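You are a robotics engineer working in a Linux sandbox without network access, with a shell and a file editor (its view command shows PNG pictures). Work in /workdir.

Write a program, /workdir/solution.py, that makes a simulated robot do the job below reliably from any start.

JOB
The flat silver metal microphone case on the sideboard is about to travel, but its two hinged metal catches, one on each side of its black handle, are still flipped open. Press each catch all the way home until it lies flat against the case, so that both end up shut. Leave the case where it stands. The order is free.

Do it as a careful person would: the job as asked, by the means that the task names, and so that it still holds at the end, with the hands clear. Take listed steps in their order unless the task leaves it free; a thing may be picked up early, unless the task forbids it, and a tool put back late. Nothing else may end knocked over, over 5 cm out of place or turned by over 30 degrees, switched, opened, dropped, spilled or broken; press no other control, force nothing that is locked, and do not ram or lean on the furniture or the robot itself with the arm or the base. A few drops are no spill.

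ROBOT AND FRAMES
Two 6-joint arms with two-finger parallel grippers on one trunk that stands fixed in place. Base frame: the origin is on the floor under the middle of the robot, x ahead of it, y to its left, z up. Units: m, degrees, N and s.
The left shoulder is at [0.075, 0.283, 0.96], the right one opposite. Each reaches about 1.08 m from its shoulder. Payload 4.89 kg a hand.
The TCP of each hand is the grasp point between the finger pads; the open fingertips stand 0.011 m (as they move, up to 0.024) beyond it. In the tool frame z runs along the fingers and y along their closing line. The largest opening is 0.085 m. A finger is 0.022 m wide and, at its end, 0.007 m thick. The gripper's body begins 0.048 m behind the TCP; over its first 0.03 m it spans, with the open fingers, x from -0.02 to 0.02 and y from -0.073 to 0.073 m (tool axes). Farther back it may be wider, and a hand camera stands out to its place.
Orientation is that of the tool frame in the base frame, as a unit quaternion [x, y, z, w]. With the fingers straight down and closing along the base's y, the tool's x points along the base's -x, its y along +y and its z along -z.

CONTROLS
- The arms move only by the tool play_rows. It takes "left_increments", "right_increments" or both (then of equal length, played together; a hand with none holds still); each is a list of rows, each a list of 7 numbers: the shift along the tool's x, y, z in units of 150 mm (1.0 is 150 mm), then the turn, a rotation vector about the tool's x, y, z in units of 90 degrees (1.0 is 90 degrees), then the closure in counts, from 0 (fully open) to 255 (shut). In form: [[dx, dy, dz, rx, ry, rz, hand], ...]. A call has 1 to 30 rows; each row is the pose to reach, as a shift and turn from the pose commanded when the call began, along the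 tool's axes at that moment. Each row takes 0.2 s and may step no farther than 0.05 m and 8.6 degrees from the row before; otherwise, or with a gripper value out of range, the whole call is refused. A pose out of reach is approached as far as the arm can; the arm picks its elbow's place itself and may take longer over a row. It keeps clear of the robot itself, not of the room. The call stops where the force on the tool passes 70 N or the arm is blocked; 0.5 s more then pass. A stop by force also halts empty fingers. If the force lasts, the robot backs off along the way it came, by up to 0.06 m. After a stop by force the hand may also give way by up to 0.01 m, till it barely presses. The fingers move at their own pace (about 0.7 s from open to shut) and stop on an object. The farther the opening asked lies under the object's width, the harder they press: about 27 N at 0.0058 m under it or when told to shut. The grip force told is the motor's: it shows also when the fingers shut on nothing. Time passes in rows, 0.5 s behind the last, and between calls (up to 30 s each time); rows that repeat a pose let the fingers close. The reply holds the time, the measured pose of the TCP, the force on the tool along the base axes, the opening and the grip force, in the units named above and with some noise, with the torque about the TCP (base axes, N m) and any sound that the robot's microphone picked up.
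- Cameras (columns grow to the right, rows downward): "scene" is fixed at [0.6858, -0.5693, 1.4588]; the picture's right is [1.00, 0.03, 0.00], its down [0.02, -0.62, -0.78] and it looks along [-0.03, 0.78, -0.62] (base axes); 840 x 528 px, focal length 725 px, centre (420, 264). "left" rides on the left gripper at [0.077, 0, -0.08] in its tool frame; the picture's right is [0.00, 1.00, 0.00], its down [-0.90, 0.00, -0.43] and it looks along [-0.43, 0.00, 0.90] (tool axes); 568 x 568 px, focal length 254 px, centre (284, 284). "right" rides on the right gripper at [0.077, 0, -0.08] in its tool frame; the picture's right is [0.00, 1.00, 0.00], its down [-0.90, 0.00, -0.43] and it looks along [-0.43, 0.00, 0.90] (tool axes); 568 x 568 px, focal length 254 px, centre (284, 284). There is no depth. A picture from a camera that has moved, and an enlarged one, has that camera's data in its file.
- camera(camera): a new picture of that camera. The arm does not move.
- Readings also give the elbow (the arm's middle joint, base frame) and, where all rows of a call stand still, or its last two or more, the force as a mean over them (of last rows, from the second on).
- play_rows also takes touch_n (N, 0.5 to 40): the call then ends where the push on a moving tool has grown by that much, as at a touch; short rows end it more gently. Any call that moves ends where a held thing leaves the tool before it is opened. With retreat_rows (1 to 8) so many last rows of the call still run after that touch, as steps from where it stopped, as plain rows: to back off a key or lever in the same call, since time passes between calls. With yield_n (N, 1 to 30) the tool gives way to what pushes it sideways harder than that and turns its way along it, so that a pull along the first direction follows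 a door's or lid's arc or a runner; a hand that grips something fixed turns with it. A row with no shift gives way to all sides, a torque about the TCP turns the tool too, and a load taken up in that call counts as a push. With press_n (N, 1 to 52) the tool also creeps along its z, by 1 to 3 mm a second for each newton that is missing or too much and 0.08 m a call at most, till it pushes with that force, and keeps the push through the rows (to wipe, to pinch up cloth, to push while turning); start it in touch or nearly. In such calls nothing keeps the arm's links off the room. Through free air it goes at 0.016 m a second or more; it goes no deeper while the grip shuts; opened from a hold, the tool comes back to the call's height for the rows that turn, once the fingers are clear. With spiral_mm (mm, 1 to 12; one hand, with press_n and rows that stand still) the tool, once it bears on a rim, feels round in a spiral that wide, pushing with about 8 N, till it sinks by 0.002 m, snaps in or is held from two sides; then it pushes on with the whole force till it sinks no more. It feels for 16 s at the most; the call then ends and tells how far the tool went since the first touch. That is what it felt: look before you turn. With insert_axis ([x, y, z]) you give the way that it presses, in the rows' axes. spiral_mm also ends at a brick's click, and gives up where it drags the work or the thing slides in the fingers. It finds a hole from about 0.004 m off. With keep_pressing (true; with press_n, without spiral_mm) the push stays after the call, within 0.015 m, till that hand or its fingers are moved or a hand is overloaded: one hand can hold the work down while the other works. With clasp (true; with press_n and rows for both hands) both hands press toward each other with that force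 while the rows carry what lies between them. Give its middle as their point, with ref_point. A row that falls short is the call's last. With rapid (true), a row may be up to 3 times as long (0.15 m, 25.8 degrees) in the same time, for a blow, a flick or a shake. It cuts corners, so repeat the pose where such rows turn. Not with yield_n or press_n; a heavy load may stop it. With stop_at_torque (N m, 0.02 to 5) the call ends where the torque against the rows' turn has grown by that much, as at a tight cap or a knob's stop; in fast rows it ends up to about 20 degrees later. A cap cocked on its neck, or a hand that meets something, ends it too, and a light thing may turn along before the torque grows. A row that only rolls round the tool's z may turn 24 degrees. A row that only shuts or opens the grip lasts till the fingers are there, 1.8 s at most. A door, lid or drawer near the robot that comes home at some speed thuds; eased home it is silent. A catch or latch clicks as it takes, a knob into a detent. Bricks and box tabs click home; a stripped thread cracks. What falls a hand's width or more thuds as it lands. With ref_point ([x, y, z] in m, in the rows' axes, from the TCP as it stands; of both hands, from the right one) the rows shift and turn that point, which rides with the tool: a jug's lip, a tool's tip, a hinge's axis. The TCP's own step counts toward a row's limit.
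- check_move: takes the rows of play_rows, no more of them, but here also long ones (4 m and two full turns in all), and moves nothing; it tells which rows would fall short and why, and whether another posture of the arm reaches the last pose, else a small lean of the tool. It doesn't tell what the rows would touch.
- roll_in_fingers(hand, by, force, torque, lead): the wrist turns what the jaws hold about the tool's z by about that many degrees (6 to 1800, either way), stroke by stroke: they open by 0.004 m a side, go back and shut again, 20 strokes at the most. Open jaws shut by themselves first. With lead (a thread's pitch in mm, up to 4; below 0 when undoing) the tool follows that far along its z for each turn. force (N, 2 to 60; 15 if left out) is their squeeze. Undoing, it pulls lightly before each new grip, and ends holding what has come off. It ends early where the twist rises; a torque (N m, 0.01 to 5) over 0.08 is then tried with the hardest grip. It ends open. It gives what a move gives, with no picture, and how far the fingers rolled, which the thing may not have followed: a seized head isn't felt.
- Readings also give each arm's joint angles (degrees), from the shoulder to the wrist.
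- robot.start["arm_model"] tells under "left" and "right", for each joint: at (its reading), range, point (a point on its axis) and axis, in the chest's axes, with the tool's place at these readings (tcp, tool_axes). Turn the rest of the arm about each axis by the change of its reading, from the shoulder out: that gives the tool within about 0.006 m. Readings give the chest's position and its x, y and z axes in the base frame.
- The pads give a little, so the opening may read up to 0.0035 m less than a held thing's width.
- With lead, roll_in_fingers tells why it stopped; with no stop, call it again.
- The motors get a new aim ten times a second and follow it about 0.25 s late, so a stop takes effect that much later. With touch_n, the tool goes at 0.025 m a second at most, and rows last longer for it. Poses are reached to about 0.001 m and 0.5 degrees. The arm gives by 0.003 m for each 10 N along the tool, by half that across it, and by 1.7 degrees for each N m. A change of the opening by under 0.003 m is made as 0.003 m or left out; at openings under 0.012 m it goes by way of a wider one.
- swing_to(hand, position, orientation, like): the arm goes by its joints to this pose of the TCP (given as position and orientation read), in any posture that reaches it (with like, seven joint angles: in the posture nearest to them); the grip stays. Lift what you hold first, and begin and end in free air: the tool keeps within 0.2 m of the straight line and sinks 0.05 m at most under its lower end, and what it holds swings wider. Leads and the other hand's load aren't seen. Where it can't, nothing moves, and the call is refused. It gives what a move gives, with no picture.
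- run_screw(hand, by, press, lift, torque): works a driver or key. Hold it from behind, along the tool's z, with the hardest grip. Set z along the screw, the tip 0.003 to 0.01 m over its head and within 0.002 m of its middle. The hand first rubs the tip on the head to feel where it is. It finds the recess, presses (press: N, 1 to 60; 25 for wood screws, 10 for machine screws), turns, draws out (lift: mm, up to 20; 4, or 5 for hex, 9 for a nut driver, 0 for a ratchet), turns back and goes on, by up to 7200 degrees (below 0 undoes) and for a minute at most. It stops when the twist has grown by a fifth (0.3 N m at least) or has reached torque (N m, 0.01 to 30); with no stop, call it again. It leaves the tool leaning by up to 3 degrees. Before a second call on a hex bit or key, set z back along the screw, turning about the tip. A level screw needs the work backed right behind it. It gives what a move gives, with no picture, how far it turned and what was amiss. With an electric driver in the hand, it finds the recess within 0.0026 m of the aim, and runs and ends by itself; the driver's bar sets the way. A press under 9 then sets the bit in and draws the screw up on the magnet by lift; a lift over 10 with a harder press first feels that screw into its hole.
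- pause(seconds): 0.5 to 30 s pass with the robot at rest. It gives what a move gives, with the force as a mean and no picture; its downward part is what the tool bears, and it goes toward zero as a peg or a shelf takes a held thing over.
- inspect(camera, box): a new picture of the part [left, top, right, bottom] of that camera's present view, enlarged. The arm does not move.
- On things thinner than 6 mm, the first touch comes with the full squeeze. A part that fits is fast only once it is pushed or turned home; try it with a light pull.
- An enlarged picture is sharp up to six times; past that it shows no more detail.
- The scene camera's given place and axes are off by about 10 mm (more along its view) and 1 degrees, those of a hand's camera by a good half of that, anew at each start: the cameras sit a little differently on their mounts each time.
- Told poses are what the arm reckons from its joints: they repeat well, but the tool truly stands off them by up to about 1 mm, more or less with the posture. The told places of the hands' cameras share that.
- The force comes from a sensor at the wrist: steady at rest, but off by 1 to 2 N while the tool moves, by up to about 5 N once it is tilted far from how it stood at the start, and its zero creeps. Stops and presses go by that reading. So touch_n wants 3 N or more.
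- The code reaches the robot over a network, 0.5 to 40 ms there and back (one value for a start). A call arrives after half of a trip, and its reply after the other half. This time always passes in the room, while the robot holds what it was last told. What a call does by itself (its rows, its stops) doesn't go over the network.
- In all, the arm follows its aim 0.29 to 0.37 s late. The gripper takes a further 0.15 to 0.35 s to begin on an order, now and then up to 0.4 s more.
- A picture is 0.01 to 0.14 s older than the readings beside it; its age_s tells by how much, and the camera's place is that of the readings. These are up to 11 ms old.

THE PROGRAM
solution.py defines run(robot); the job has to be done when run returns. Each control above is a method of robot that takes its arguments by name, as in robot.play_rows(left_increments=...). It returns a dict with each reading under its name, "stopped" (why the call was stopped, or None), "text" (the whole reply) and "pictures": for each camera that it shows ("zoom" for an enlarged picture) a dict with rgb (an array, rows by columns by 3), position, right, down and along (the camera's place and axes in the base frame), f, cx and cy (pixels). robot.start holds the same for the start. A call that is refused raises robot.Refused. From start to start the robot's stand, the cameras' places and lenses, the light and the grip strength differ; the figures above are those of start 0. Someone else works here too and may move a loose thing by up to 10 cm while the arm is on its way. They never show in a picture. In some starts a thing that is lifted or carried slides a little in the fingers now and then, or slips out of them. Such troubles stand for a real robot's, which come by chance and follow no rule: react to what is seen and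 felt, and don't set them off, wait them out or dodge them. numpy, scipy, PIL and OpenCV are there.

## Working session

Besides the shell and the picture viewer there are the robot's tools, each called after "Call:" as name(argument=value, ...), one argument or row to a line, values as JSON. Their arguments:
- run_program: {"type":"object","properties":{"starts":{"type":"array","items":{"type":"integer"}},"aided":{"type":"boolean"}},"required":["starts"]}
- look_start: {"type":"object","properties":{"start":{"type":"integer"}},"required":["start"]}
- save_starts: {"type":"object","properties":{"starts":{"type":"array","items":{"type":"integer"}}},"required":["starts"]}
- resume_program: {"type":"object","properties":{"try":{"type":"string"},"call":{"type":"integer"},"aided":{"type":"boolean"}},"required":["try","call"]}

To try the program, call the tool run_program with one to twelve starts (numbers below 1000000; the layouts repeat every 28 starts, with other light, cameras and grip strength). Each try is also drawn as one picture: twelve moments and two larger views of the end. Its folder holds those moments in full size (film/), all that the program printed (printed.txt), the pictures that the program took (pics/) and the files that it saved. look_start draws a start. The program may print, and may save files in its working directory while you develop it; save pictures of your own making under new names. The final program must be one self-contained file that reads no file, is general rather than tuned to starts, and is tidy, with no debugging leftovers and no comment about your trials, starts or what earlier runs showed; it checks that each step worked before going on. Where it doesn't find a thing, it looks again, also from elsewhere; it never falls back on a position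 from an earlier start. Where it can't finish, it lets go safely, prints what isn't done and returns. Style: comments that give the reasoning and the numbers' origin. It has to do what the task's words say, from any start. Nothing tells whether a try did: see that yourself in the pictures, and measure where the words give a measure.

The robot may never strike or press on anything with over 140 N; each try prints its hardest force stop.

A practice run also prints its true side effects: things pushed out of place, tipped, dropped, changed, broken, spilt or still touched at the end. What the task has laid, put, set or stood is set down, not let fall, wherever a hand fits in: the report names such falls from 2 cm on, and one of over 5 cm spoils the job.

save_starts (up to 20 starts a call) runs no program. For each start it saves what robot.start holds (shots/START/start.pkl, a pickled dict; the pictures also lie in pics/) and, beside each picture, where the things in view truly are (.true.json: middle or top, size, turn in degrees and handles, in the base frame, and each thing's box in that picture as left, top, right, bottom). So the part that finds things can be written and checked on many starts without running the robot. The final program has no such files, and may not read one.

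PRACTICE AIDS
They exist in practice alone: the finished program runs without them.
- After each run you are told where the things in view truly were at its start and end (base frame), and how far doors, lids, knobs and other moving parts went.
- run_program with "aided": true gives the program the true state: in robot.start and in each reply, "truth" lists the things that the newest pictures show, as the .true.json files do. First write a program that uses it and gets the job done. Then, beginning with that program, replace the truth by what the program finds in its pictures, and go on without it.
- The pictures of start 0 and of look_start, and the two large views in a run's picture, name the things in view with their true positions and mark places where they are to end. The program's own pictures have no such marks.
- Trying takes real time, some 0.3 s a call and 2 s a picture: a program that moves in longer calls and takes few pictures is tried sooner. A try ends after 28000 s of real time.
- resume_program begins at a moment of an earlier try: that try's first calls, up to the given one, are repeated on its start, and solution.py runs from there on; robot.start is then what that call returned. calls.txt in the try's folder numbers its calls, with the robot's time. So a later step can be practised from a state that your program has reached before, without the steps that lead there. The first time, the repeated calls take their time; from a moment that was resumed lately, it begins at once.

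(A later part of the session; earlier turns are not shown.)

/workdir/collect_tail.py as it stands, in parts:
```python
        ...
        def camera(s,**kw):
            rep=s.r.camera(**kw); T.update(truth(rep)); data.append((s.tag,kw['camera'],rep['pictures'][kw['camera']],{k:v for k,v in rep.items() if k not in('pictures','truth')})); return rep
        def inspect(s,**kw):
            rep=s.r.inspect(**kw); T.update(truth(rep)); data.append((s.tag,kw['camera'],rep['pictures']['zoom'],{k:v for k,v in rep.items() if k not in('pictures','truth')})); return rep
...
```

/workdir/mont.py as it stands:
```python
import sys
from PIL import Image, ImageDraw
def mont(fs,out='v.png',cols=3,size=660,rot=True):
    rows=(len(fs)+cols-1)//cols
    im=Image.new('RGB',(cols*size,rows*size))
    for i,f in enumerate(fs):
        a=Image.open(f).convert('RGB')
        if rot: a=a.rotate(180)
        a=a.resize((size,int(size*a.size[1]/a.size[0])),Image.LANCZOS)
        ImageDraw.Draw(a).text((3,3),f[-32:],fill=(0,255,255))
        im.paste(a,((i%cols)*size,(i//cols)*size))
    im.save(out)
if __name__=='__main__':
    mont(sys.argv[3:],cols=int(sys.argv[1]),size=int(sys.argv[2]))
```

Call:
run_program(
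  starts=[21,22,23,24],
)

```text
start 21: the program ran to its end; ended at 74 s after 40 calls; force stops 0; side effects: none; picture: runs/010_start21/film.png
truly, at the start (base frame, m): microphone case left catch middle [0.722, 0.124, 0.85], turned to 70.0 degrees (shut 0.0, open 70.0); microphone case right catch middle [0.723, -0.104, 0.851], turned to 70.0 degrees (shut 0.0, open 70.0); marker pen middle [0.715, -0.3, 0.809], turned -86.0 degrees; pen middle [0.75, -0.3, 0.805], turned -95.0 degrees; headphone cord middle [0.761, -0.215, 0.803]; paint brush middle [0.708, 0.269, 0.812], turned -86.0 degrees; headphone plug middle [0.875, -0.29, 0.806], turned 180.0 degrees; dusting cloth middle [0.858, 0.288, 0.801], its own corners [[0.753, 0.386, 0.801], [0.758, 0.189, 0.801], [0.956, 0.193, 0.801], [0.952, 0.39, 0.802]], 100% lying open; spray bottle trigger middle [0.993, 0.404, 1.025], turned to -0.0 degrees (shut 0.0, open 20.0); tumbler middle [0.845, 0.5, 0.846], turned -90.0 degrees; microphone case lid middle [0.872, -0.01, 0.9], turned to -0.0 degrees (shut 0.0, open 100.0); spray bottle middle [1.005, 0.37, 0.935], turned -70.0 degrees; lid middle [0.985, 0.52, 1.01], turned -90.0 degrees; notebook middle [0.96, -0.43, 0.806], turned -86.0 degrees; microphone case middle [0.853, -0.011, 0.839], turned -90.0 degrees; headphones middle [0.795, -0.65, 0.837], turned -78.0 degrees
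truly, at the end (base frame, m): microphone case left catch middle [0.722, 0.108, 0.87], turned to 0.0 degrees (shut 0.0, open 70.0); microphone case right catch middle [0.724, -0.12, 0.871], turned to 0.0 degrees (shut 0.0, open 70.0)
truly, parts that move: microphone case left catch turns from 0 (shut) to 70 (open) degrees: 70 at the start, -0 to 70 on the way, 0 at the end; microphone case right catch turns from 0 (shut) to 70 (open) degrees: 70 at the start, -0 to 70 on the way, 0 at the end; spray bottle trigger turns from 0 (shut) to 20 (open) degrees: -0 at the start, -0 to -0 on the way, -0 at the end; microphone case lid turns from 0 (shut) to 100 (open) degrees: -0 at the start, -0 to -0 on the way, -0 at the end; top sideboard drawer slides from 0 (shut) to 308 (open) mm: 0 at the start, 0 to 0 on the way, 0 at the end
   fit right 69.75 0.235 [ 0.7229 -0.1219  0.8501]
   fit right 70.25 0.315 [ 0.7233 -0.125   0.8506]
[[ 2.9  2.7 -2.1]][[ 2.8  2.5 -2. ]][[ 1.9  3.1 -1.7]][[ 2.4  2.2 -1.8]][[ 2.   2.5 -1.7]][[ 2.   4.1 -2. ]][[ 1.9  4.2 -2.1]][[ 4.1  5.9 -2.4]][[ 2.5  1.1 -1.8]]   fit right 0.0 0.274 [ 0.7232 -0.1259  0.8505]
The right catch stands at 0.0 degrees (0 is shut).
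   fit left 70.0 0.278 [0.7202 0.1025 0.8503]
[[-0.3 -1.2 -1.6]][[-0.3 -1.4 -1.6]][[-0.6 -0.9 -1.7]][[-0.8 -0.6 -1.6]][[-0.4 -1.6 -2.2]][[-1.1  0.3 -2.2]][[ 0.7 -2.2 -1.8]]   fit left -0.5 0.22 [0.7205 0.1024 0.8496]
The left catch stands at -0.5 degrees (0 is shut).

start 22: the program ran to its end; ended at 74 s after 38 calls; force stops 0; side effects: none; picture: runs/010_start22/film.png
truly, at the start (base frame, m): microphone case left catch middle [0.722, 0.124, 0.85], turned to 70.0 degrees (shut 0.0, open 70.0); microphone case right catch middle [0.723, -0.104, 0.851], turned to 70.0 degrees (shut 0.0, open 70.0); paint brush middle [0.708, 0.269, 0.812], turned -86.0 degrees; marker pen middle [0.715, -0.3, 0.809], turned -86.0 degrees; dusting cloth middle [0.858, 0.288, 0.801], its own corners [[0.753, 0.386, 0.801], [0.758, 0.189, 0.801], [0.956, 0.193, 0.801], [0.952, 0.39, 0.802]], 100% lying open; headphone cord middle [0.761, -0.215, 0.803]; pen middle [0.75, -0.3, 0.805], turned -95.0 degrees; tumbler middle [0.845, 0.5, 0.846], turned -90.0 degrees; spray bottle middle [1.005, 0.37, 0.935], turned -70.0 degrees; microphone case lid middle [0.872, -0.01, 0.9], turned to -0.0 degrees (shut 0.0, open 100.0); water bottle middle [0.985, 0.52, 0.906], turned -90.0 degrees; sponge middle [1.005, 0.23, 0.816]; headphone plug middle [0.875, -0.29, 0.806], turned 180.0 degrees
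truly, at the end (base frame, m): microphone case left catch middle [0.723, 0.109, 0.87], turned to 0.0 degrees (shut 0.0, open 70.0); microphone case right catch middle [0.724, -0.119, 0.871], turned to 0.0 degrees (shut 0.0, open 70.0)
truly, parts that move: microphone case left catch turns from 0 (shut) to 70 (open) degrees: 70 at the start, -0 to 70 on the way, 0 at the end; microphone case right catch turns from 0 (shut) to 70 (open) degrees: 70 at the start, -0 to 70 on the way, 0 at the end; microphone case lid turns from 0 (shut) to 100 (open) degrees: -0 at the start, -0 to -0 on the way, -0 at the end; top sideboard drawer slides from 0 (shut) to 308 (open) mm: 0 at the start, 0 to 0 on the way, 0 at the end; spray bottle trigger turns from 0 (shut) to 20 (open) degrees: -0 at the start, -0 to -0 on the way, -0 at the end
   fit right 70.0 0.252 [ 0.7208 -0.1244  0.8488]
   fit right 70.0 0.329 [ 0.7214 -0.125   0.8501]
[[0.8 0.8 0.8]][[0.1 1.4 0.7]][[0.1 1.5 1. ]][[0.2 1.3 0.7]][[0.8 2.1 1.2]][[0.8 3.6 1. ]][[0.9 0.9 1. ]]   fit right 0.25 0.268 [ 0.7218 -0.1257  0.8499]
The right catch stands at 0.2 degrees (0 is shut).
   fit left 70.0 0.267 [0.7203 0.1022 0.8499]
[[-2.   0.8 -0.5]][[-2.5  1.5  0.3]][[-2.4  1.5  0.5]][[-2.6  1.7  0.5]][[-2.6  2.6  0.4]][[-2.9  4.3  1.7]][[-1.5  1.  -0.3]]   fit left -0.5 0.206 [0.7203 0.1017 0.8498]
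The left catch stands at -0.5 degrees (0 is shut).

start 23: the program ran to its end; ended at 73 s after 38 calls; force stops 0; side effects: none; picture: runs/010_start23/film.png
truly, at the start (base frame, m): microphone case left catch middle [0.722, 0.124, 0.85], turned to 70.0 degrees (shut 0.0, open 70.0); microphone case right catch middle [0.723, -0.104, 0.851], turned to 70.0 degrees (shut 0.0, open 70.0); marker pen middle [0.715, -0.3, 0.809], turned -86.0 degrees; paint brush middle [0.708, 0.269, 0.812], turned -86.0 degrees; headphone cord middle [0.761, -0.215, 0.803]; pen middle [0.75, -0.3, 0.805], turned -95.0 degrees; microphone case lid middle [0.872, -0.01, 0.9], turned to -0.0 degrees (shut 0.0, open 100.0)
truly, at the end (base frame, m): microphone case left catch middle [0.723, 0.109, 0.87], turned to 0.0 degrees (shut 0.0, open 70.0); microphone case right catch middle [0.724, -0.119, 0.871], turned to 0.0 degrees (shut 0.0, open 70.0)
truly, parts that move: microphone case left catch turns from 0 (shut) to 70 (open) degrees: 70 at the start, -0 to 70 on the way, 0 at the end; microphone case right catch turns from 0 (shut) to 70 (open) degrees: 70 at the start, -0 to 70 on the way, 0 at the end; microphone case lid turns from 0 (shut) to 100 (open) degrees: -0 at the start, -0 to -0 on the way, -0 at the end; top sideboard drawer slides from 0 (shut) to 308 (open) mm: 0 at the start, 0 to 0 on the way, 0 at the end; spray bottle trigger turns from 0 (shut) to 20 (open) degrees: -0 at the start, -0 to -0 on the way, -0 at the end
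   fit right 69.5 0.249 [ 0.7205 -0.1229  0.8481]
   fit right 70.25 0.302 [ 0.7217 -0.1232  0.8499]
[[-0.5 -0.3 -2. ]][[-0.1 -0.1 -2.5]][[-0.3 -0.6 -2.5]][[-0.8  0.3 -2.1]][[ 0.3  0.2 -1.7]][[ 0.2 -0.  -1.7]][[-1.   2.2 -2. ]][[-0.1 -1.2 -2.1]]   fit right -0.25 0.27 [ 0.7219 -0.1234  0.8499]
The right catch stands at -0.2 degrees (0 is shut).
   fit left 70.25 0.26 [0.7214 0.102  0.85  ]
[[1.2 2.9 1.6]][[1.1 2.6 1.5]][[0.9 3.  1.6]][[1.4 3.1 1.8]][[1.9 4.6 1.7]][[0.7 1.8 2. ]]   fit left -0.25 0.259 [0.7206 0.1017 0.85  ]
The left catch stands at -0.2 degrees (0 is shut).

start 24: the program ran to its end; ended at 77 s after 42 calls; force stops 0; side effects: none; picture: runs/010_start24/film.png
truly, at the start (base frame, m): microphone case left catch middle [0.722, 0.124, 0.85], turned to 70.0 degrees (shut 0.0, open 70.0); microphone case right catch middle [0.723, -0.104, 0.851], turned to 70.0 degrees (shut 0.0, open 70.0); paint brush middle [0.708, 0.269, 0.812], turned -86.0 degrees; marker pen middle [0.715, -0.3, 0.809], turned -86.0 degrees; dusting cloth middle [0.858, 0.288, 0.801], its own corners [[0.753, 0.386, 0.801], [0.758, 0.189, 0.801], [0.956, 0.193, 0.801], [0.952, 0.39, 0.802]], 100% lying open; pen middle [0.75, -0.3, 0.805], turned -95.0 degrees; headphone cord middle [0.761, -0.215, 0.803]; microphone case lid middle [0.872, -0.01, 0.9], turned to -0.0 degrees (shut 0.0, open 100.0); tumbler middle [0.845, 0.5, 0.846], turned -90.0 degrees
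truly, at the end (base frame, m): microphone case left catch middle [0.722, 0.107, 0.869], turned to 0.0 degrees (shut 0.0, open 70.0); microphone case right catch middle [0.724, -0.12, 0.871], turned to 0.0 degrees (shut 0.0, open 70.0)
truly, parts that move: microphone case left catch turns from 0 (shut) to 70 (open) degrees: 70 at the start, -0 to 70 on the way, 0 at the end; microphone case right catch turns from 0 (shut) to 70 (open) degrees: 70 at the start, -0 to 70 on the way, 0 at the end; microphone case lid turns from 0 (shut) to 100 (open) degrees: -0 at the start, -0 to -0 on the way, -0 at the end; top sideboard drawer slides from 0 (shut) to 308 (open) mm: 0 at the start, 0 to 0 on the way, 0 at the end; spray bottle trigger turns from 0 (shut) to 20 (open) degrees: -0 at the start, -0 to -0 on the way, -0 at the end
   fit right 69.75 0.25 [ 0.7204 -0.1248  0.85  ]
   fit right 70.0 0.318 [ 0.7213 -0.1248  0.8503]
[[-1.7  2.2  1.8]][[-0.8  1.8  2.2]][[-1.8  2.   2.2]][[-1.8  1.8  2.2]][[-1.1  1.5  1.7]][[-0.8  2.8  1.8]][[-1.6  4.   1.7]][[-1.6  4.   1.6]][[-0.8  6.2  1.3]][[-0.6  1.1  1.7]]   fit right 0.0 0.278 [ 0.7215 -0.1263  0.85  ]
The right catch stands at 0.0 degrees (0 is shut).
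   fit left 69.75 0.295 [0.7198 0.1014 0.85  ]
[[-1.3  0.4 -1.4]][[-1.4  0.2 -1.2]][[-1.6  0.4 -0.9]][[-0.6 -0.4 -1.2]][[-0.   1.9 -1.2]][[-0.2  1.9 -1.2]][[-1.7  4.3 -1.1]][[ 0.  -0.8 -1.4]]   fit left -0.5 0.233 [0.7194 0.1008 0.8493]
The left catch stands at -0.5 degrees (0 is shut).
```

View /workdir/runs/010_start22/film.png

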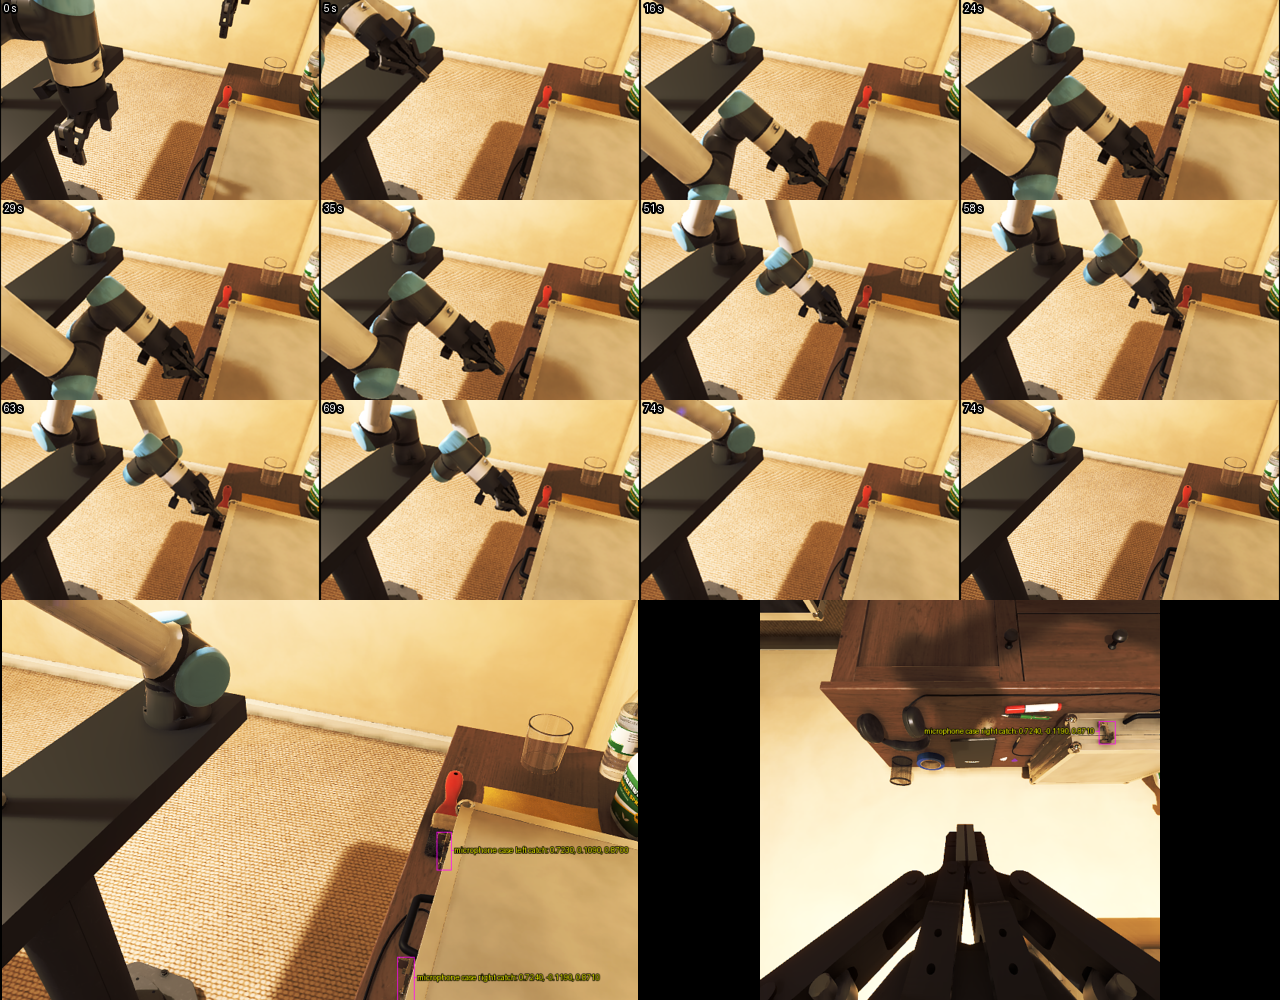

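```bash
cd /workdir && python3 mont.py 4 480 $(ls runs/010_start22/pics/*.png | grep -v /000_) && cat runs/010_start22/calls.txt | tr '\n' ';'
```

```text
1 2.7 s play_rows;2 5.3 s play_rows;3 5.3 s inspect;4 5.7 s camera;5 6.9 s inspect;6 9.8 s play_rows;7 9.8 s inspect;8 16.4 s play_rows;9 19.5 s play_rows;10 23.9 s play_rows;11 25.2 s play_rows;12 26.5 s play_rows;13 27.8 s play_rows;14 29.1 s play_rows;15 30.4 s play_rows;16 31.8 s play_rows;17 33.1 s play_rows;18 34.6 s play_rows;19 36.1 s play_rows;20 36.1 s inspect;21 40.0 s play_rows;22 43.5 s play_rows;23 43.5 s inspect;24 43.9 s inspect;25 50.5 s play_rows;26 53.7 s play_rows;27 58.0 s play_rows;28 59.3 s play_rows;29 60.6 s play_rows;30 61.9 s play_rows;31 63.2 s play_rows;32 64.6 s play_rows;33 65.9 s play_rows;34 67.2 s play_rows;35 68.7 s play_rows;36 70.2 s play_rows;37 70.2 s inspect;38 74.1 s play_rows;
```

View /workdir/v.png

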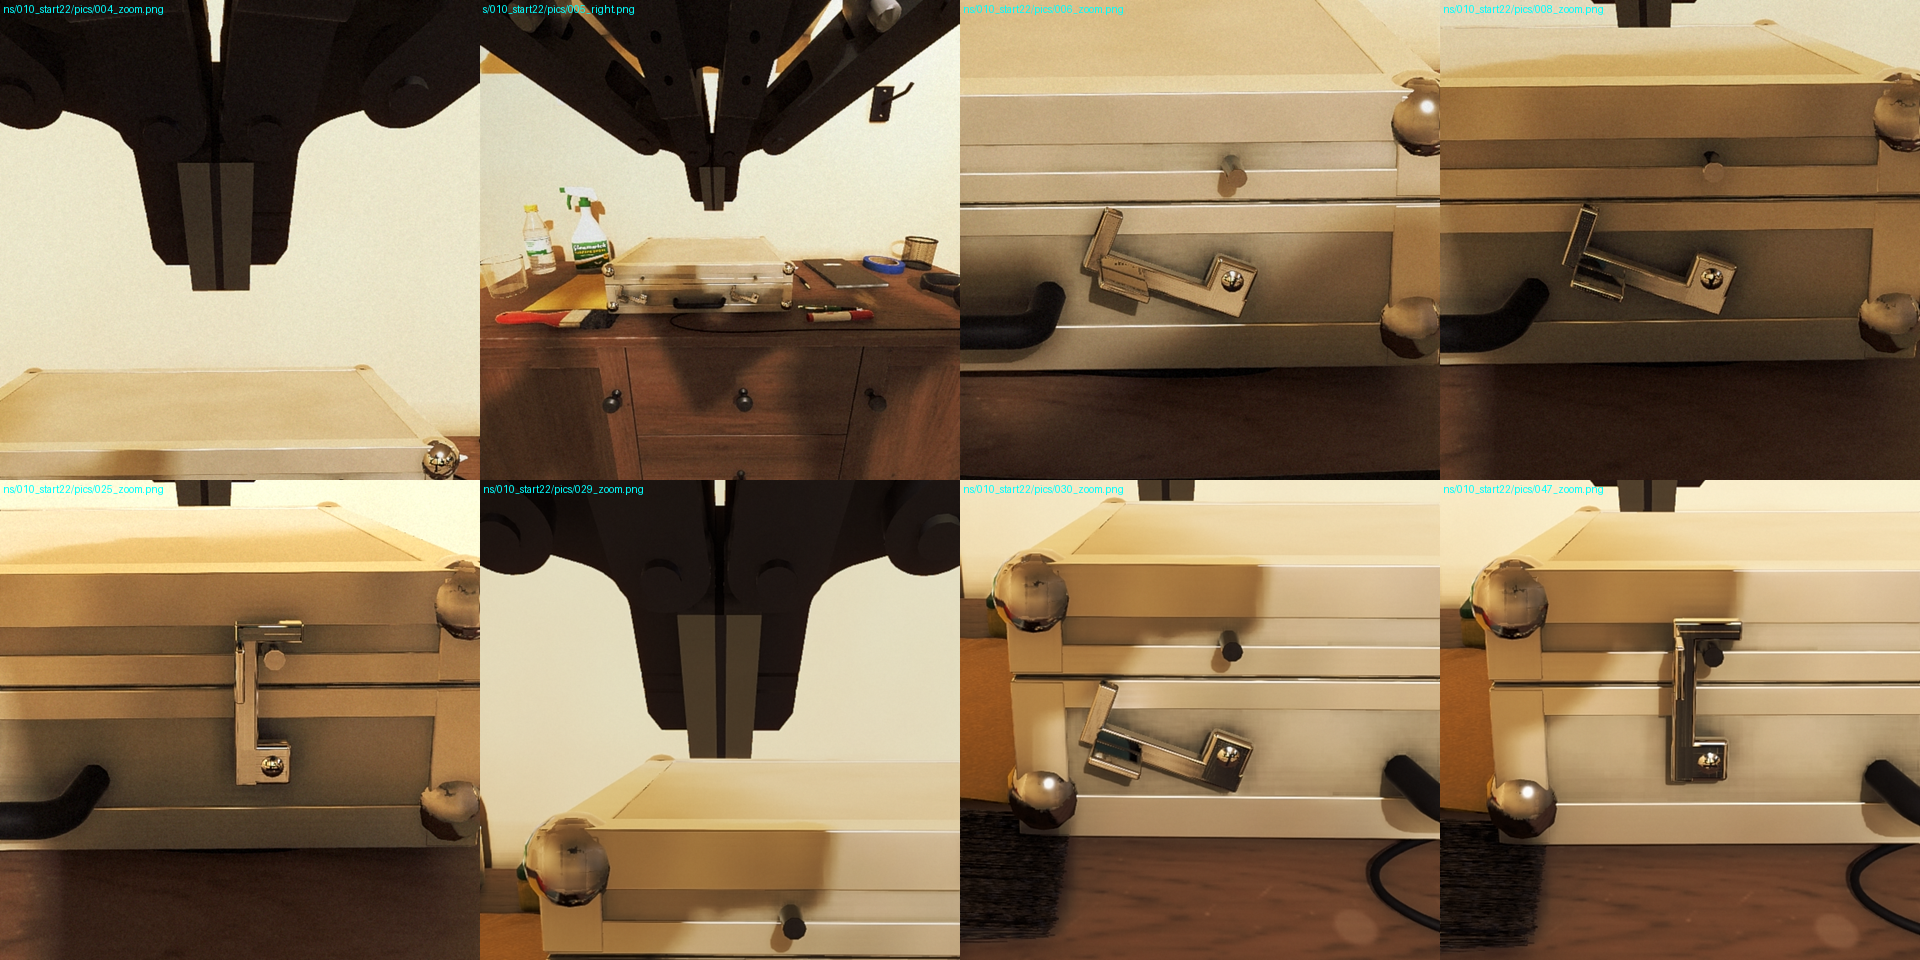

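```bash
cd /workdir && cat > main.py <<'EOF'
"""Shut the two catches of the microphone case.

Each catch is a flat hook on the case's front. It swivels on a rivet, from lying to the left
(open, 70 degrees) to upright with its nose over a peg on the lid (shut, 0 degrees), and has a
thumb tab that stands out toward the robot. The program finds the case by fitting an outline of
its front to pictures of a hand camera, sets the shut fingertips under the tab, pushes it round
its arc, presses it lightly against its stop, and then looks whether the hook stands upright.

Case frame: the origin lies on the front, midway between the rivets; x runs to the right, y up
and z out of the front. Shapes are in mm, poses in m, angles in degrees.
"""
import cv2
import numpy as np
from scipy.optimize import minimize
from scipy.spatial.transform import Rotation

MM = 0.001

# The case's hardware, like the outlines further down, is measured in enlarged pictures of it.
RIVET_X = {'right': 114.0, 'left': -114.0}
HANDLE_MIDDLE = np.array([0.0, -10.0, 24.5]) * MM
HOOK_Z = 7.7            # the hook's face; the tab stands out 13 mm farther
HOOK_BACK = 12.8        # from the rivet to the hook's back, with which the tab is flush
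OPEN_ANGLE = 70.0
SHUT_WITHIN = 1.2       # 1 mm at the hook's nose, and twice a picture's error

# The shut fingers point 40 degrees down. Much flatter, and the camera under them would hang as
# low as the top that the case lies on; much steeper, and they would not get under the tab.
PITCH = 40.0
TIP_EDGE = np.array([-11.0, 0.0, 22.2]) * MM    # middle of the pads' upper end edge, tool frame
TIP_RADIUS = 12.7       # half the width of the shut fingers
TIP_Z = HOOK_Z + 1      # that deep, they overlap the tab by 12 mm and clear the front by 9 mm
CLEAR_Z = 45.0          # in front of all that stands out: the handle ends at 30 mm

# Where the camera goes to look at a hook, from its rivet. The fingers then hang 25 mm higher
# than the lid: they hide nothing of the front, and meet nothing if the case has come nearer.
LOOK_FROM = np.array([-20.0, 105.0, 185.0])

# A hook turns under 1.5 N at most, and the light case begins to slide at about 6 N.
GUARD_N = 4.0           # the hook plus the sensor's error in motion
HOME_N = 2.5            # the hook plus twice the sensor's noise at rest
MORE_N = (0.0, 0.5, 1.0, 1.5)   # added push by push for a stiff hook, still short of sliding
PRESS_STEP = 0.7        # arm and fingers give 0.5 mm per N, so a step adds 1.4 N

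# From where the case is searched for: (hand, its camera's place, heading). These places are
# close to the robot and above its shoulders, so they are free, and together see all in reach.
OUTLOOKS = [('right', (0.33, -0.05, 1.07), 0), ('left', (0.33, 0.15, 1.07), 0),
            ('right', (0.33, -0.35, 1.12), 15), ('left', (0.33, 0.40, 1.12), -15),
            ('right', (0.30, -0.10, 1.22), 0)]

# Least edge support that counts as seen. It lies between what an outline gets where it belongs
# (fingers 0.4, hook 0.25) and the most that it gets by chance elsewhere (about half of that).
SEEN_FINGERS, SEEN_HOOK = 0.28, 0.16


class Trouble(Exception):
    """A step did not work and cannot be put right."""


def turn(axis, degrees):
    return Rotation.from_euler(axis, degrees, degrees=True).as_matrix()


def unit(vectors):
    return vectors / np.linalg.norm(vectors, axis=-1, keepdims=True)


def grid(*ranges):
    """All combinations as rows, the first range changing most slowly."""
    return np.stack(np.meshgrid(*ranges, indexing='ij'), axis=-1).reshape(-1, len(ranges))


def facing(heading):
    """Axes of an upright case front that is faced along this heading."""
    return turn('z', heading) @ np.array([[0.0, 0, -1], [-1, 0, 0], [0, 1, 0]])


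def pointing(heading):
    """Tool axes for this heading: fingers side by side, PITCH down, camera underneath."""
    return turn('z', heading) @ turn('y', 90 + PITCH)


# ---------------------------------------------------------------------------------------------
# Outlines. One row per edge point: place (3), direction (3), radius of the round part whose
# silhouette it is, and whether it is known which side of the edge is the brighter one.

def line(corners, step, radius=0.0, signed=False):
    corners = np.array(corners, float)
    rows = []
    for a, b in zip(corners[:-1], corners[1:]):
        count = max(1, round(np.linalg.norm(b - a) / step))
        rows += [[*(a + (b - a) * (k + 0.5) / count) * MM, *unit(b - a), radius * MM, signed]
                 for k in range(count)]
    return np.array(rows)


def ring(centre, radius, count):
    return np.array([[*np.array(centre) * MM, np.cos(t), np.sin(t), 0, radius * MM, 0]
                     for t in np.linspace(0, 2 * np.pi, count, endpoint=False)])


def handle_outline(step):
    """Both sides of the black bow. Its legs tell it from other bars, so they get more points."""
    leg = np.array([(50.8, -10, 0), (46.3, -10, 18.5), (41.4, -10, 24.5)])
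    other_leg = leg[::-1] * [-1, 1, 1]
    pieces = ((leg, step / 2), (np.array([leg[-1], other_leg[0]]), step), (other_leg, step / 2))
    return np.vstack([line(corners[::way], apart, radius=5.3, signed=True)
                      for corners, apart in pieces for way in (1, -1)])


def front_outline(step):
    """What does not move on the front: frame strips, seam, ball corners, pegs and handle."""
    parts = [line([(-165, y, 0), (165, y, 0)], 3 * step)
             for y in (-39.4, -22.0, 13.7, 26.4, 37.1, 47.6, 65.9)]
    for side in (-1, 1):
        parts += [line([(side * x, -10, 0), (side * x, 40, 0)], step) for x in (172.2, 190.7)]
        parts += [ring((side * 181.2, y, -3), 11.9, round(40 / step)) for y in (-24.2, 53.4)]
    parts += [ring((x, 39, 10.7), 3.4, round(24 / step)) for x in RIVET_X.values()]
    return np.vstack([*parts, handle_outline(step)])


def hook_outline(side, angle):
    """A hook's face and rivet. The tab is left out: it mirrors the hook and shows false edges."""
    corners = [(-HOOK_BACK, 50), (8.8, 50), (8.8, 44.3), (-5.8, 44.3), (-5.8, 7), (6, 7),
               (6, -7.4), (-HOOK_BACK, -7.4), (-HOOK_BACK, 28)]
    edges = np.vstack([line([(x, y, HOOK_Z) for x, y in corners], 1.5),
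                       ring((0, 0, HOOK_Z), 3.7, 12)])
    spin = turn('z', angle)
    edges[:, :3] = edges[:, :3] @ spin.T + [RIVET_X[side] * MM, 0, 0]
    edges[:, 3:6] = edges[:, 3:6] @ spin.T
    return edges


def finger_outline():
    """The shut fingertips from the camera's side, tool frame: black backs round grey pads."""
    back = [(7.5, 7, 18.5), (7.5, 10.6, 18.5), (7.5, 12.7, 13.4), (7.5, 12.7, -8)]
    other_back = [(x, -y, z) for x, y, z in back[::-1]]
    pad_end = [(11, -5.75, 15), (11, -5.75, 22.2), (11, 5.75, 22.2), (11, 5.75, 15)]
    pad_root = [(11, -5.75, 12), (11, -5.75, -12), (11, 5.75, -12), (11, 5.75, 12)]
    return np.vstack([line(way, 1.0, signed=True) for way in (back, other_back, pad_end, pad_root)])


def plate_points():
    """Points of bare metal, all over the front and close round the handle."""
    return MM * np.vstack([grid((-160, -120, -80, 80, 120, 160), (-32, 20, 55), (0,)),
                           grid((-50, -25, 0, 25, 50), (5, 30, 55), (0,)),
                           grid((-64, 64), (-10,), (0, 20))])


# ---------------------------------------------------------------------------------------------
# Fitting outlines to pictures. A pose is (axes as columns, origin) in the base frame.

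def batches(axes, origins, size=500):
    return [(axes[k:k + size], origins[k:k + size]) for k in range(0, len(origins), size)]


class View:
    """A picture, reduced to its brightness and to how strong and which way its edges are."""

    def __init__(self, picture, mount_error):
        self.axes = np.array([picture[name] for name in ('right', 'down', 'along')], float)
        self.place = np.array(picture['position'], float) + mount_error @ self.axes
        self.f = picture['f']
        self.centre = np.array([picture['cx'], picture['cy']]) - 0.5    # as an array's index
        # The logarithm makes edges alike in light and shade; the 20 keeps the grain of black down.
        self.grey = np.log(picture['rgb'].astype(np.float32).mean(axis=2) + 20)
        smooth = cv2.GaussianBlur(self.grey, (0, 0), 0.7)
        slope = (cv2.Sobel(smooth, -1, 1, 0) + 1j * cv2.Sobel(smooth, -1, 0, 1)) / 8
        # Strength levels off from 4 % a pixel on, so glints count no more than plain edges.
        signed = slope / (np.abs(slope) + 0.04)
        # With its angle doubled, an edge is the same whichever side is brighter, as chrome needs.
        unsigned = signed ** 2 / (np.abs(signed) + 1e-6)
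        self.field = np.dstack([signed.real, signed.imag, unsigned.real, unsigned.imag])
        self.ridges = {}

    def rays(self, pixels):
        return unit((pixels - self.centre) / self.f @ self.axes[:2] + self.axes[2])

    def seen(self, points, axes, origins):
        """For each pose of a thing, its points in the camera's axes."""
        turned = points @ (self.axes @ axes).transpose(0, 2, 1)
        return turned + ((origins - self.place) @ self.axes.T)[:, None]

    def pixels(self, seen):
        flat = seen[..., :2] / np.maximum(seen[..., 2:], 0.01)
        return (self.centre + self.f * flat).astype(np.float32)

    def greys(self, points, axes, origins):
        """For each pose of a thing, the brightness at its points."""
        return np.vstack([cv2.remap(self.grey, self.pixels(self.seen(points, *poses)), None,
                                    cv2.INTER_LINEAR) for poses in batches(axes, origins)])

    def project(self, edges, axes, origins):
        """For each pose of an outline, the pixels of its points and its normals in the picture."""
        seen = self.seen(edges[:, :3], axes, origins)
        normals = unit(np.cross(edges[:, 3:6] @ (self.axes @ axes).transpose(0, 2, 1), seen))
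        return self.pixels(seen + edges[:, 6:7] * normals), unit(normals[..., :2])

    def support(self, edges, axes, origins, blur):
        """For each pose, how well the outline lies on like-directed edges, give or take blur px."""
        if blur not in self.ridges:
            # Less the wider surroundings, so that a merely stripy region earns nothing.
            self.ridges[blur] = (cv2.GaussianBlur(self.field, (0, 0), blur)
                                 - cv2.GaussianBlur(self.field, (0, 0), 4 * blur))
        means = []
        for poses in batches(axes, origins):
            pixels, normals = self.project(edges, *poses)
            found = cv2.remap(self.ridges[blur], pixels, None, cv2.INTER_LINEAR)
            c, s = normals[..., 0], normals[..., 1]
            signed = found[..., 0] * c + found[..., 1] * s
            unsigned = found[..., 2] * (c * c - s * s) + found[..., 3] * 2 * c * s
            means.append(np.where(edges[:, 7] > 0, signed, unsigned).mean(axis=1))
        return np.concatenate(means)

    def in_sight(self, edges, axes, origin):
        pixels = self.project(edges, axes[None], origin[None])[0][0]
        return edges[np.all((pixels > 0) & (pixels < self.grey.shape[::-1]), axis=1)]


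def climb(view, edges, axes, origin, blurs, free):
    """From this pose uphill in support, through ever smaller blurs: (support, axes, origin).

    Of the six unknowns, three shifts and then the turns about z, y and x, the first few are free.
    """
    centre = edges[:, :3].mean(axis=0)
    pixel = np.linalg.norm(origin + axes @ centre - view.place) / view.f

    def poses(x):
        # Scaled by the outline's levers, so that a unit of each unknown moves it by about a pixel.
        x = np.pad(x, ((0, 0), (0, 6 - free))) * pixel
        turned = axes @ Rotation.from_rotvec(x[:, [5, 4, 3]] / [0.03, 0.05, 0.1]).as_matrix()
        return turned, origin + (x[:, :3] * [1, 1, 2]) @ view.axes + (axes - turned) @ centre

    def loss(x, blur):
        # Slopes over 0.3 px either way pass over the grain; the 30 brings them to the order of 1.
        nudges = 0.3 * np.vstack([np.zeros(free), np.eye(free), -np.eye(free)])
        values = -30 * view.support(edges, *poses(x + nudges), blur)
        return values[0], (values[1:free + 1] - values[free + 1:]) / 0.6

    x = np.zeros(free)
    for blur in blurs:
        best = minimize(loss, x, args=(blur,), jac=True, method='L-BFGS-B',
                        options={'maxiter': 40, 'ftol': 1e-5})
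        x = best.x
    turned, moved = poses(x[None])
    return -best.fun / 30, turned[0], moved[0]


def best_fit(view, edges, axes, origins, blurs, free):
    """Climb from the four best of many guessed poses and keep the highest summit."""
    axes = np.broadcast_to(axes, (len(origins), 3, 3))
    ranked = np.argsort(-view.support(edges, axes, origins, blurs[0]))
    fits = [climb(view, edges, axes[k], origins[k], blurs, free) for k in ranked[:4]]
    return max(fits, key=lambda fit: fit[0])


# ---------------------------------------------------------------------------------------------
# Finding the case and its hooks.

class Case:
    """Where the case's front is."""

    def __init__(self, axes, origin):
        self.axes, self.origin = axes, origin
        self.heading = np.degrees(np.arctan2(-axes[1, 2], -axes[0, 2]))

    def at(self, side, x, y, z):
        """The base-frame place of a point given in mm from a hook's rivet."""
        return self.origin + self.axes @ [RIVET_X[side] + x, y, z] * MM


def poses_behind(view, rays, distances, headings):
    """All poses of a case lying flat that put the handle's middle on one of these rays."""
    ray, distance, heading = grid(range(len(rays)), distances, headings).T
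    axes = facing(heading)
    return axes, view.place + distance[:, None] * rays[ray.astype(int)] - axes @ HANDLE_MIDDLE


def dark_crests(view):
    """Rays to the crests of all level dark bars; the handle's middle is among them."""
    darkness = np.zeros_like(view.grey)
    for thick in (3, 4, 6, 8, 11, 15):      # the handle's thickness in px from 0.9 to 0.2 m
        bar = cv2.blur(view.grey, (2 * thick + 1, thick // 2 | 1))
        ground = np.minimum(np.roll(bar, thick, axis=0), np.roll(bar, -thick, axis=0))
        darkness = np.maximum(darkness, ground - bar)
    # 15 % darker than both sides is well over the grain, and far less than black on metal.
    crests = (darkness > 0.15) & (darkness == cv2.dilate(darkness, np.ones((5, 1))))
    rays = view.rays(np.argwhere(crests[:, ::2])[:, ::-1] * [2, 1])
    return rays[rays[:, 2] < 0]             # the case lies lower than the camera


def likely_cases(view, count=3):
    """The places at which the picture looks most like the case's front, the likeliest first."""
    rays = dark_crests(view)
    if not len(rays):
        return
    distances = np.geomspace(0.2, 0.9, 24)
    poses = poses_behind(view, rays, distances, (-40, -20, 0, 20, 40))
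    # Cords and pens are dark bars too, but no evenly black bow amid an evenly bright plate.
    bow = view.greys(handle_outline(20)[:, :3], *poses)
    plate = view.greys(plate_points(), *poses)
    likeness = plate.mean(axis=1) - bow.mean(axis=1) - 1.5 * (plate.std(axis=1) + bow.std(axis=1))
    likeness = likeness.reshape(len(rays), len(distances), -1).max(axis=2)
    for _ in range(count):
        ray, distance = np.unravel_index(likeness.argmax(), likeness.shape)
        likeness[np.linalg.norm(rays - rays[ray], axis=1) * view.f < 15] = -np.inf
        # The edges then tell the pose more finely than the brightness did.
        near = unit(rays[ray] + grid(range(-4, 5), (-1, 0, 1), (0,)) @ view.axes / view.f)
        poses = poses_behind(view, near, distances[distance] * np.linspace(0.85, 1.15, 16),
                             range(-48, 49, 4))
        yield Case(*best_fit(view, front_outline(4), *poses, (2, 1), free=5)[1:])


def hook_angle(view, side, axes, origin):
    """The angle at which the hook's outline fits best: (support, angle)."""
    angles = np.arange(-10, OPEN_ANGLE + 15, 0.25)
    rivet = np.array([RIVET_X[side] * MM, 0, 0])
    turned = axes @ turn('z', angles)
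    support = view.support(hook_outline(side, 0), turned, origin + (axes - turned) @ rivet, 1.5)
    return support.max(), angles[support.argmax()]


def fit_hook(view, side, case):
    """Fit an enlarged view of a hook: (the case as seen now, the hook's angle), or None."""
    front = view.in_sight(front_outline(2), case.axes, case.origin)
    if not len(front):
        return None
    # The range covers what two cameras, each tilted by a degree, may differ by at half a metre.
    shifts = grid(range(-14, 15), range(-10, 11), (-8, -4, 0, 4, 8)) * MM @ case.axes.T
    _, axes, origin = best_fit(view, front, case.axes, case.origin + shifts, (3, 1.5), free=3)
    _, angle = hook_angle(view, side, axes, origin)
    both = np.vstack([front, hook_outline(side, angle)])
    _, axes, origin = climb(view, both, axes, origin, (3, 1.5), free=6)
    support, angle = hook_angle(view, side, axes, origin)
    return (Case(axes, origin), angle) if support > SEEN_HOOK else None


# ---------------------------------------------------------------------------------------------
# The robot.

class Hand:
    """One arm with its camera. It keeps the commanded pose, since rows count from that."""

    def __init__(self, robot, name):
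        self.robot, self.name = robot, name
        self.reply = robot.start
        self.axes, self.place = self.measured()
        lens = robot.start['pictures'][name]
        self.f, self.centre = lens['f'], np.array([lens['cx'], lens['cy']])
        self.picture_size = np.array(lens['rgb'].shape[1::-1])
        self.camera_axes = np.array([lens[k] for k in ('right', 'down', 'along')]) @ self.axes
        self.camera_place = (lens['position'] - self.place) @ self.axes
        self.mount_error = np.zeros(3)
        self.calibrated = False
        self.parked = False

    def measured(self):
        return (Rotation.from_quat(self.reply[f'{self.name}_orientation']).as_matrix(),
                np.array(self.reply[f'{self.name}_position'], float))

    def force(self):
        return np.array(self.reply[f'{self.name}_mean force'])

    def play(self, poses, **options):
        """Go through these (axes, place) with the fingers shut. False if the call was stopped."""
        self.parked = False
        for k in range(0, len(poses), 30):
            batch = poses[k:k + 30]
            rows = [[*((place - self.place) @ self.axes / 0.15).tolist(),
                     *(Rotation.from_matrix(self.axes.T @ axes).as_rotvec(True) / 90).tolist(), 255]
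                    for axes, place in batch]
            self.reply = self.robot.play_rows(**{f'{self.name}_increments': rows}, **options)
            if self.reply['stopped']:
                self.axes, self.place = self.measured()
                return False
            self.axes, self.place = batch[-1]
        return True

    def move(self, axes, place, step=0.04, **options):
        """Go straight to a pose, in rows within the limits, and rest there for two more."""
        spin = Rotation.from_matrix(self.axes.T @ axes).as_rotvec()
        shift = place - self.place
        count = 1 + int(max(np.linalg.norm(shift) / step, np.degrees(np.linalg.norm(spin)) / 7.5))
        return self.play([(self.axes @ Rotation.from_rotvec(spin * t).as_matrix(),
                           self.place + shift * t)
                          for t in [*np.arange(1, count + 1) / count, 1, 1]], **options)

    def travel(self, axes, place):
        """A move through free air, which has to arrive."""
        if not self.move(axes, place):
            raise Trouble(f"the {self.name} arm was stopped: {self.reply['stopped']}")
        if np.linalg.norm(self.measured()[1] - place) > 0.01:
            self.axes, self.place = self.measured()
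            raise Trouble(f'the {self.name} arm does not reach {place.round(2)}')

    def park(self):
        """Back, up and out to its own side, clear of the furniture and of the other arm's way."""
        if not self.parked:
            self.travel(pointing(0), np.array([0.45, 0.48 if self.name == 'left' else -0.48, 1.15]))
            self.parked = True

    def bring_camera(self, place, heading):
        axes = pointing(heading)
        self.travel(axes, place - axes @ self.camera_place)

    def view(self):
        return View(self.robot.camera(camera=self.name)['pictures'][self.name], self.mount_error)

    def close_view(self, target, radius):
        """An enlarged picture of what lies within this radius of the target."""
        in_tool = (target - self.place) @ self.axes
        seen = self.camera_axes @ (in_tool - self.camera_place) - self.mount_error
        scale = self.f / max(seen[2], radius)
        half = min(scale * radius, self.picture_size.min() / 2)
        middle = np.clip(self.centre + scale * seen[:2], half, self.picture_size - half)
        box = [int(edge) for edge in (*(middle - half), *(middle + half))]
        reply = self.robot.inspect(camera=self.name, box=box)
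        return View(reply['pictures']['zoom'], self.mount_error)

    def calibrate(self):
        """Learn how far the camera sits off its given place, from where it shows the fingertips.

        That can be more than the tab is wide. Corrected so, the camera is right at the fingertips,
        and what is left, its degree of tilt, comes to a millimetre or two at the hook.
        """
        if not self.calibrated:
            axes, place = self.measured()
            outline = finger_outline()
            view = self.close_view(place + axes @ outline[:, :3].mean(axis=0), 0.04)
            guesses = place + grid(range(-24, 25), range(-24, 25), range(-30, 31, 6)) * MM @ view.axes
            _, _, seen = best_fit(view, outline[::2], axes, guesses, (5,), free=3)
            support, _, seen = climb(view, outline, axes, seen, (3, 1.5), free=3)
            if support > SEEN_FINGERS:
                self.mount_error, self.calibrated = view.axes @ (place - seen), True
        return self.calibrated


class Job:
    def __init__(self, robot):
        self.hands = {name: Hand(robot, name) for name in ('left', 'right')}
        self.case = None        # as last seen; None while it has to be searched for

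    def take(self, name):
        """Give this hand the room in front of the case."""
        self.hands['left' if name == 'right' else 'right'].park()
        return self.hands[name]

    def measure(self, hand, side, case):
        """The angle of a hook that is where this pose has it, else None. Renews the case's pose."""
        # The picture takes in the hook at any angle, a corner and an end of the handle.
        fit = fit_hook(hand.close_view(case.at(side, -10, 12, 0), 0.085), side, case)
        self.case, angle = fit or (None, None)
        return angle

    def find_case(self):
        for name, place, heading in OUTLOOKS:
            hand = self.take(name)
            hand.bring_camera(np.array(place), heading)
            if hand.calibrate():
                # Only a hook in an enlarged picture proves it, before the hand goes any nearer.
                for case in likely_cases(hand.view()):
                    if any(self.measure(hand, side, case) is not None for side in RIVET_X):
                        return
        raise Trouble('the case was not seen from anywhere')

    def look_at_hook(self, side):
        """Measure a hook from close by: (the hand that saw it, its angle).

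        The case is loose and may have been moved, so where the hook is not where it was, the
        search begins anew. Against glare, later looks are from one side, then by the other hand.
        """
        for own_side, aside in ((True, 0), (True, 20), (True, -20), (False, 0), (False, 20)):
            if self.case is None:
                self.find_case()
            on_left = self.case.at(side, 0, 0, 0)[1] > 0
            hand = self.take('left' if on_left == own_side else 'right')
            hand.bring_camera(self.case.at(side, *LOOK_FROM + [aside, 0, 0]), self.case.heading)
            if hand.calibrate():
                angle = self.measure(hand, side, self.case)
                if angle is not None:
                    return hand, angle
        raise Trouble('it could not be made out from close by')

    def push_hook(self, hand, side, angle, more_n):
        """Push a hook from this angle to its stop. Any harder touch on the way ends the push."""
        axes = pointing(self.case.heading)
        guard = {'touch_n': GUARD_N + more_n}

        def tcp(x, y, z=TIP_Z):
            return self.case.at(side, x, y, z) - axes @ TIP_EDGE

        def behind_tab(hook):
            # The tab runs from 28 to 45 mm along the hook. The fingers begin at its inner end,
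            # which keeps them 9 mm off the handle, and end at its middle.
            along = np.interp(hook, (0, OPEN_ANGLE), (37, 30))
            return (turn('z', hook) @ [-HOOK_BACK - TIP_RADIUS, along, 0])[:2]

        # In 8 degrees (4 mm) behind the tab, and round to 4 degrees (2.5 mm) short of home: the
        # picture may be 2 mm out. The rows are no longer than a guarded move gets in their time.
        arc = [behind_tab(hook) for hook in np.linspace(angle + 8, 4, 18)]
        if not (hand.move(axes, tcp(*arc[0], CLEAR_Z), step=0.005, **guard)
                and hand.move(axes, tcp(*arc[0]), step=0.004, **guard)):
            return
        unloaded = hand.force()
        if not hand.play([(axes, tcp(*point)) for point in arc], **guard):
            return
        # The rest goes step by step, reading the force at rest, so that the case is not shoved
        # along. It ends 4.5 mm beyond where the picture puts the stop at the latest.
        x, y = arc[-1]
        for step in range(1, 11):
            if (not hand.move(axes, tcp(x + step * PRESS_STEP, y))
                    or (unloaded - hand.force()) @ self.case.axes[:, 0] > HOME_N + more_n):
                return

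    def draw_back(self, hand, height):
        """Off the tab first, lest the pads drag the hook along, then out, and up to this height."""
        for shift in ([-4, -1, 2], [0, 0, CLEAR_Z]):
            hand.travel(hand.axes, hand.place + self.case.axes @ shift * MM)
        hand.travel(hand.axes, np.array([*hand.place[:2], height]))

    def shut_hook(self, side):
        """Push and look in turn until the hook is seen upright."""
        hand, angle = self.look_at_hook(side)
        for more_n in MORE_N:
            if angle < SHUT_WITHIN:
                break
            height = hand.place[2]
            try:
                self.push_hook(hand, side, angle, more_n)
            finally:
                self.draw_back(hand, height)
            hand, angle = self.look_at_hook(side)
        if angle >= SHUT_WITHIN:
            raise Trouble(f'it stays {angle:.0f} degrees open')


def run(robot):
    job = Job(robot)
    for side in RIVET_X:
        try:
            job.shut_hook(side)
            print(f'The {side} catch is shut.')
        except (Trouble, robot.Refused) as why:
            print(f'Not done: the {side} catch is not known to be shut: {why}.')
    for hand in job.hands.values():
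        try:
            hand.park()
        except (Trouble, robot.Refused) as why:
            print(f'Not done: the {hand.name} hand is not drawn back: {why}.')
EOF
cat > dbg_tail.py <<'EOF'


_run, _fit, _climb = run, fit_hook, climb
def fit_hook(view, side, case):
    global SEEN_HOOK
    keep=SEEN_HOOK; SEEN_HOOK=-1; r=_fit(view, side, case); SEEN_HOOK=keep
    if r is None: print('   fit',side,'NONE'); return r
    s=hook_angle(view,side,r[0].axes,r[0].origin)[0]
    print('   fit',side,r[1],round(s,3),r[0].at(side,0,0,7).round(4),round(r[0].heading,1),'' if s>keep else 'REJECTED')
    return r if s>keep else None
def climb(view, edges, axes, origin, blurs, free):
    r=_climb(view, edges, axes, origin, blurs, free)
    if len(edges)==len(finger_outline()) and free==3 and edges[:,7].all(): print('   fingers',round(r[0],3),((origin-r[2])*1000).round(1))
    return r
def run(robot):
    class W:
        def __getattr__(s,k): return getattr(robot,k)
        def play_rows(s,**kw):
            rep=robot.play_rows(**kw); h='left' if 'left_increments' in kw else 'right'
            n=len(kw[h+'_increments'])
            if (n<=3 or 'touch_n' in kw) and h+"_mean force" in rep: print(f'{"g" if "touch_n" in kw else ""}{rep[h+"_mean force"][1]:.1f}',end=' ')
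            if rep['stopped']: print('   STOP',h,n,rep['stopped'],rep[h+'_position'],rep[h+'_wrist_force'])
            return rep
    _run(W())
EOF
awk 'length>100' main.py; cat main.py dbg_tail.py > solution.py
```

```text
            guesses = place + grid(range(-24, 25), range(-24, 25), range(-30, 31, 6)) * MM @ view.axes
```

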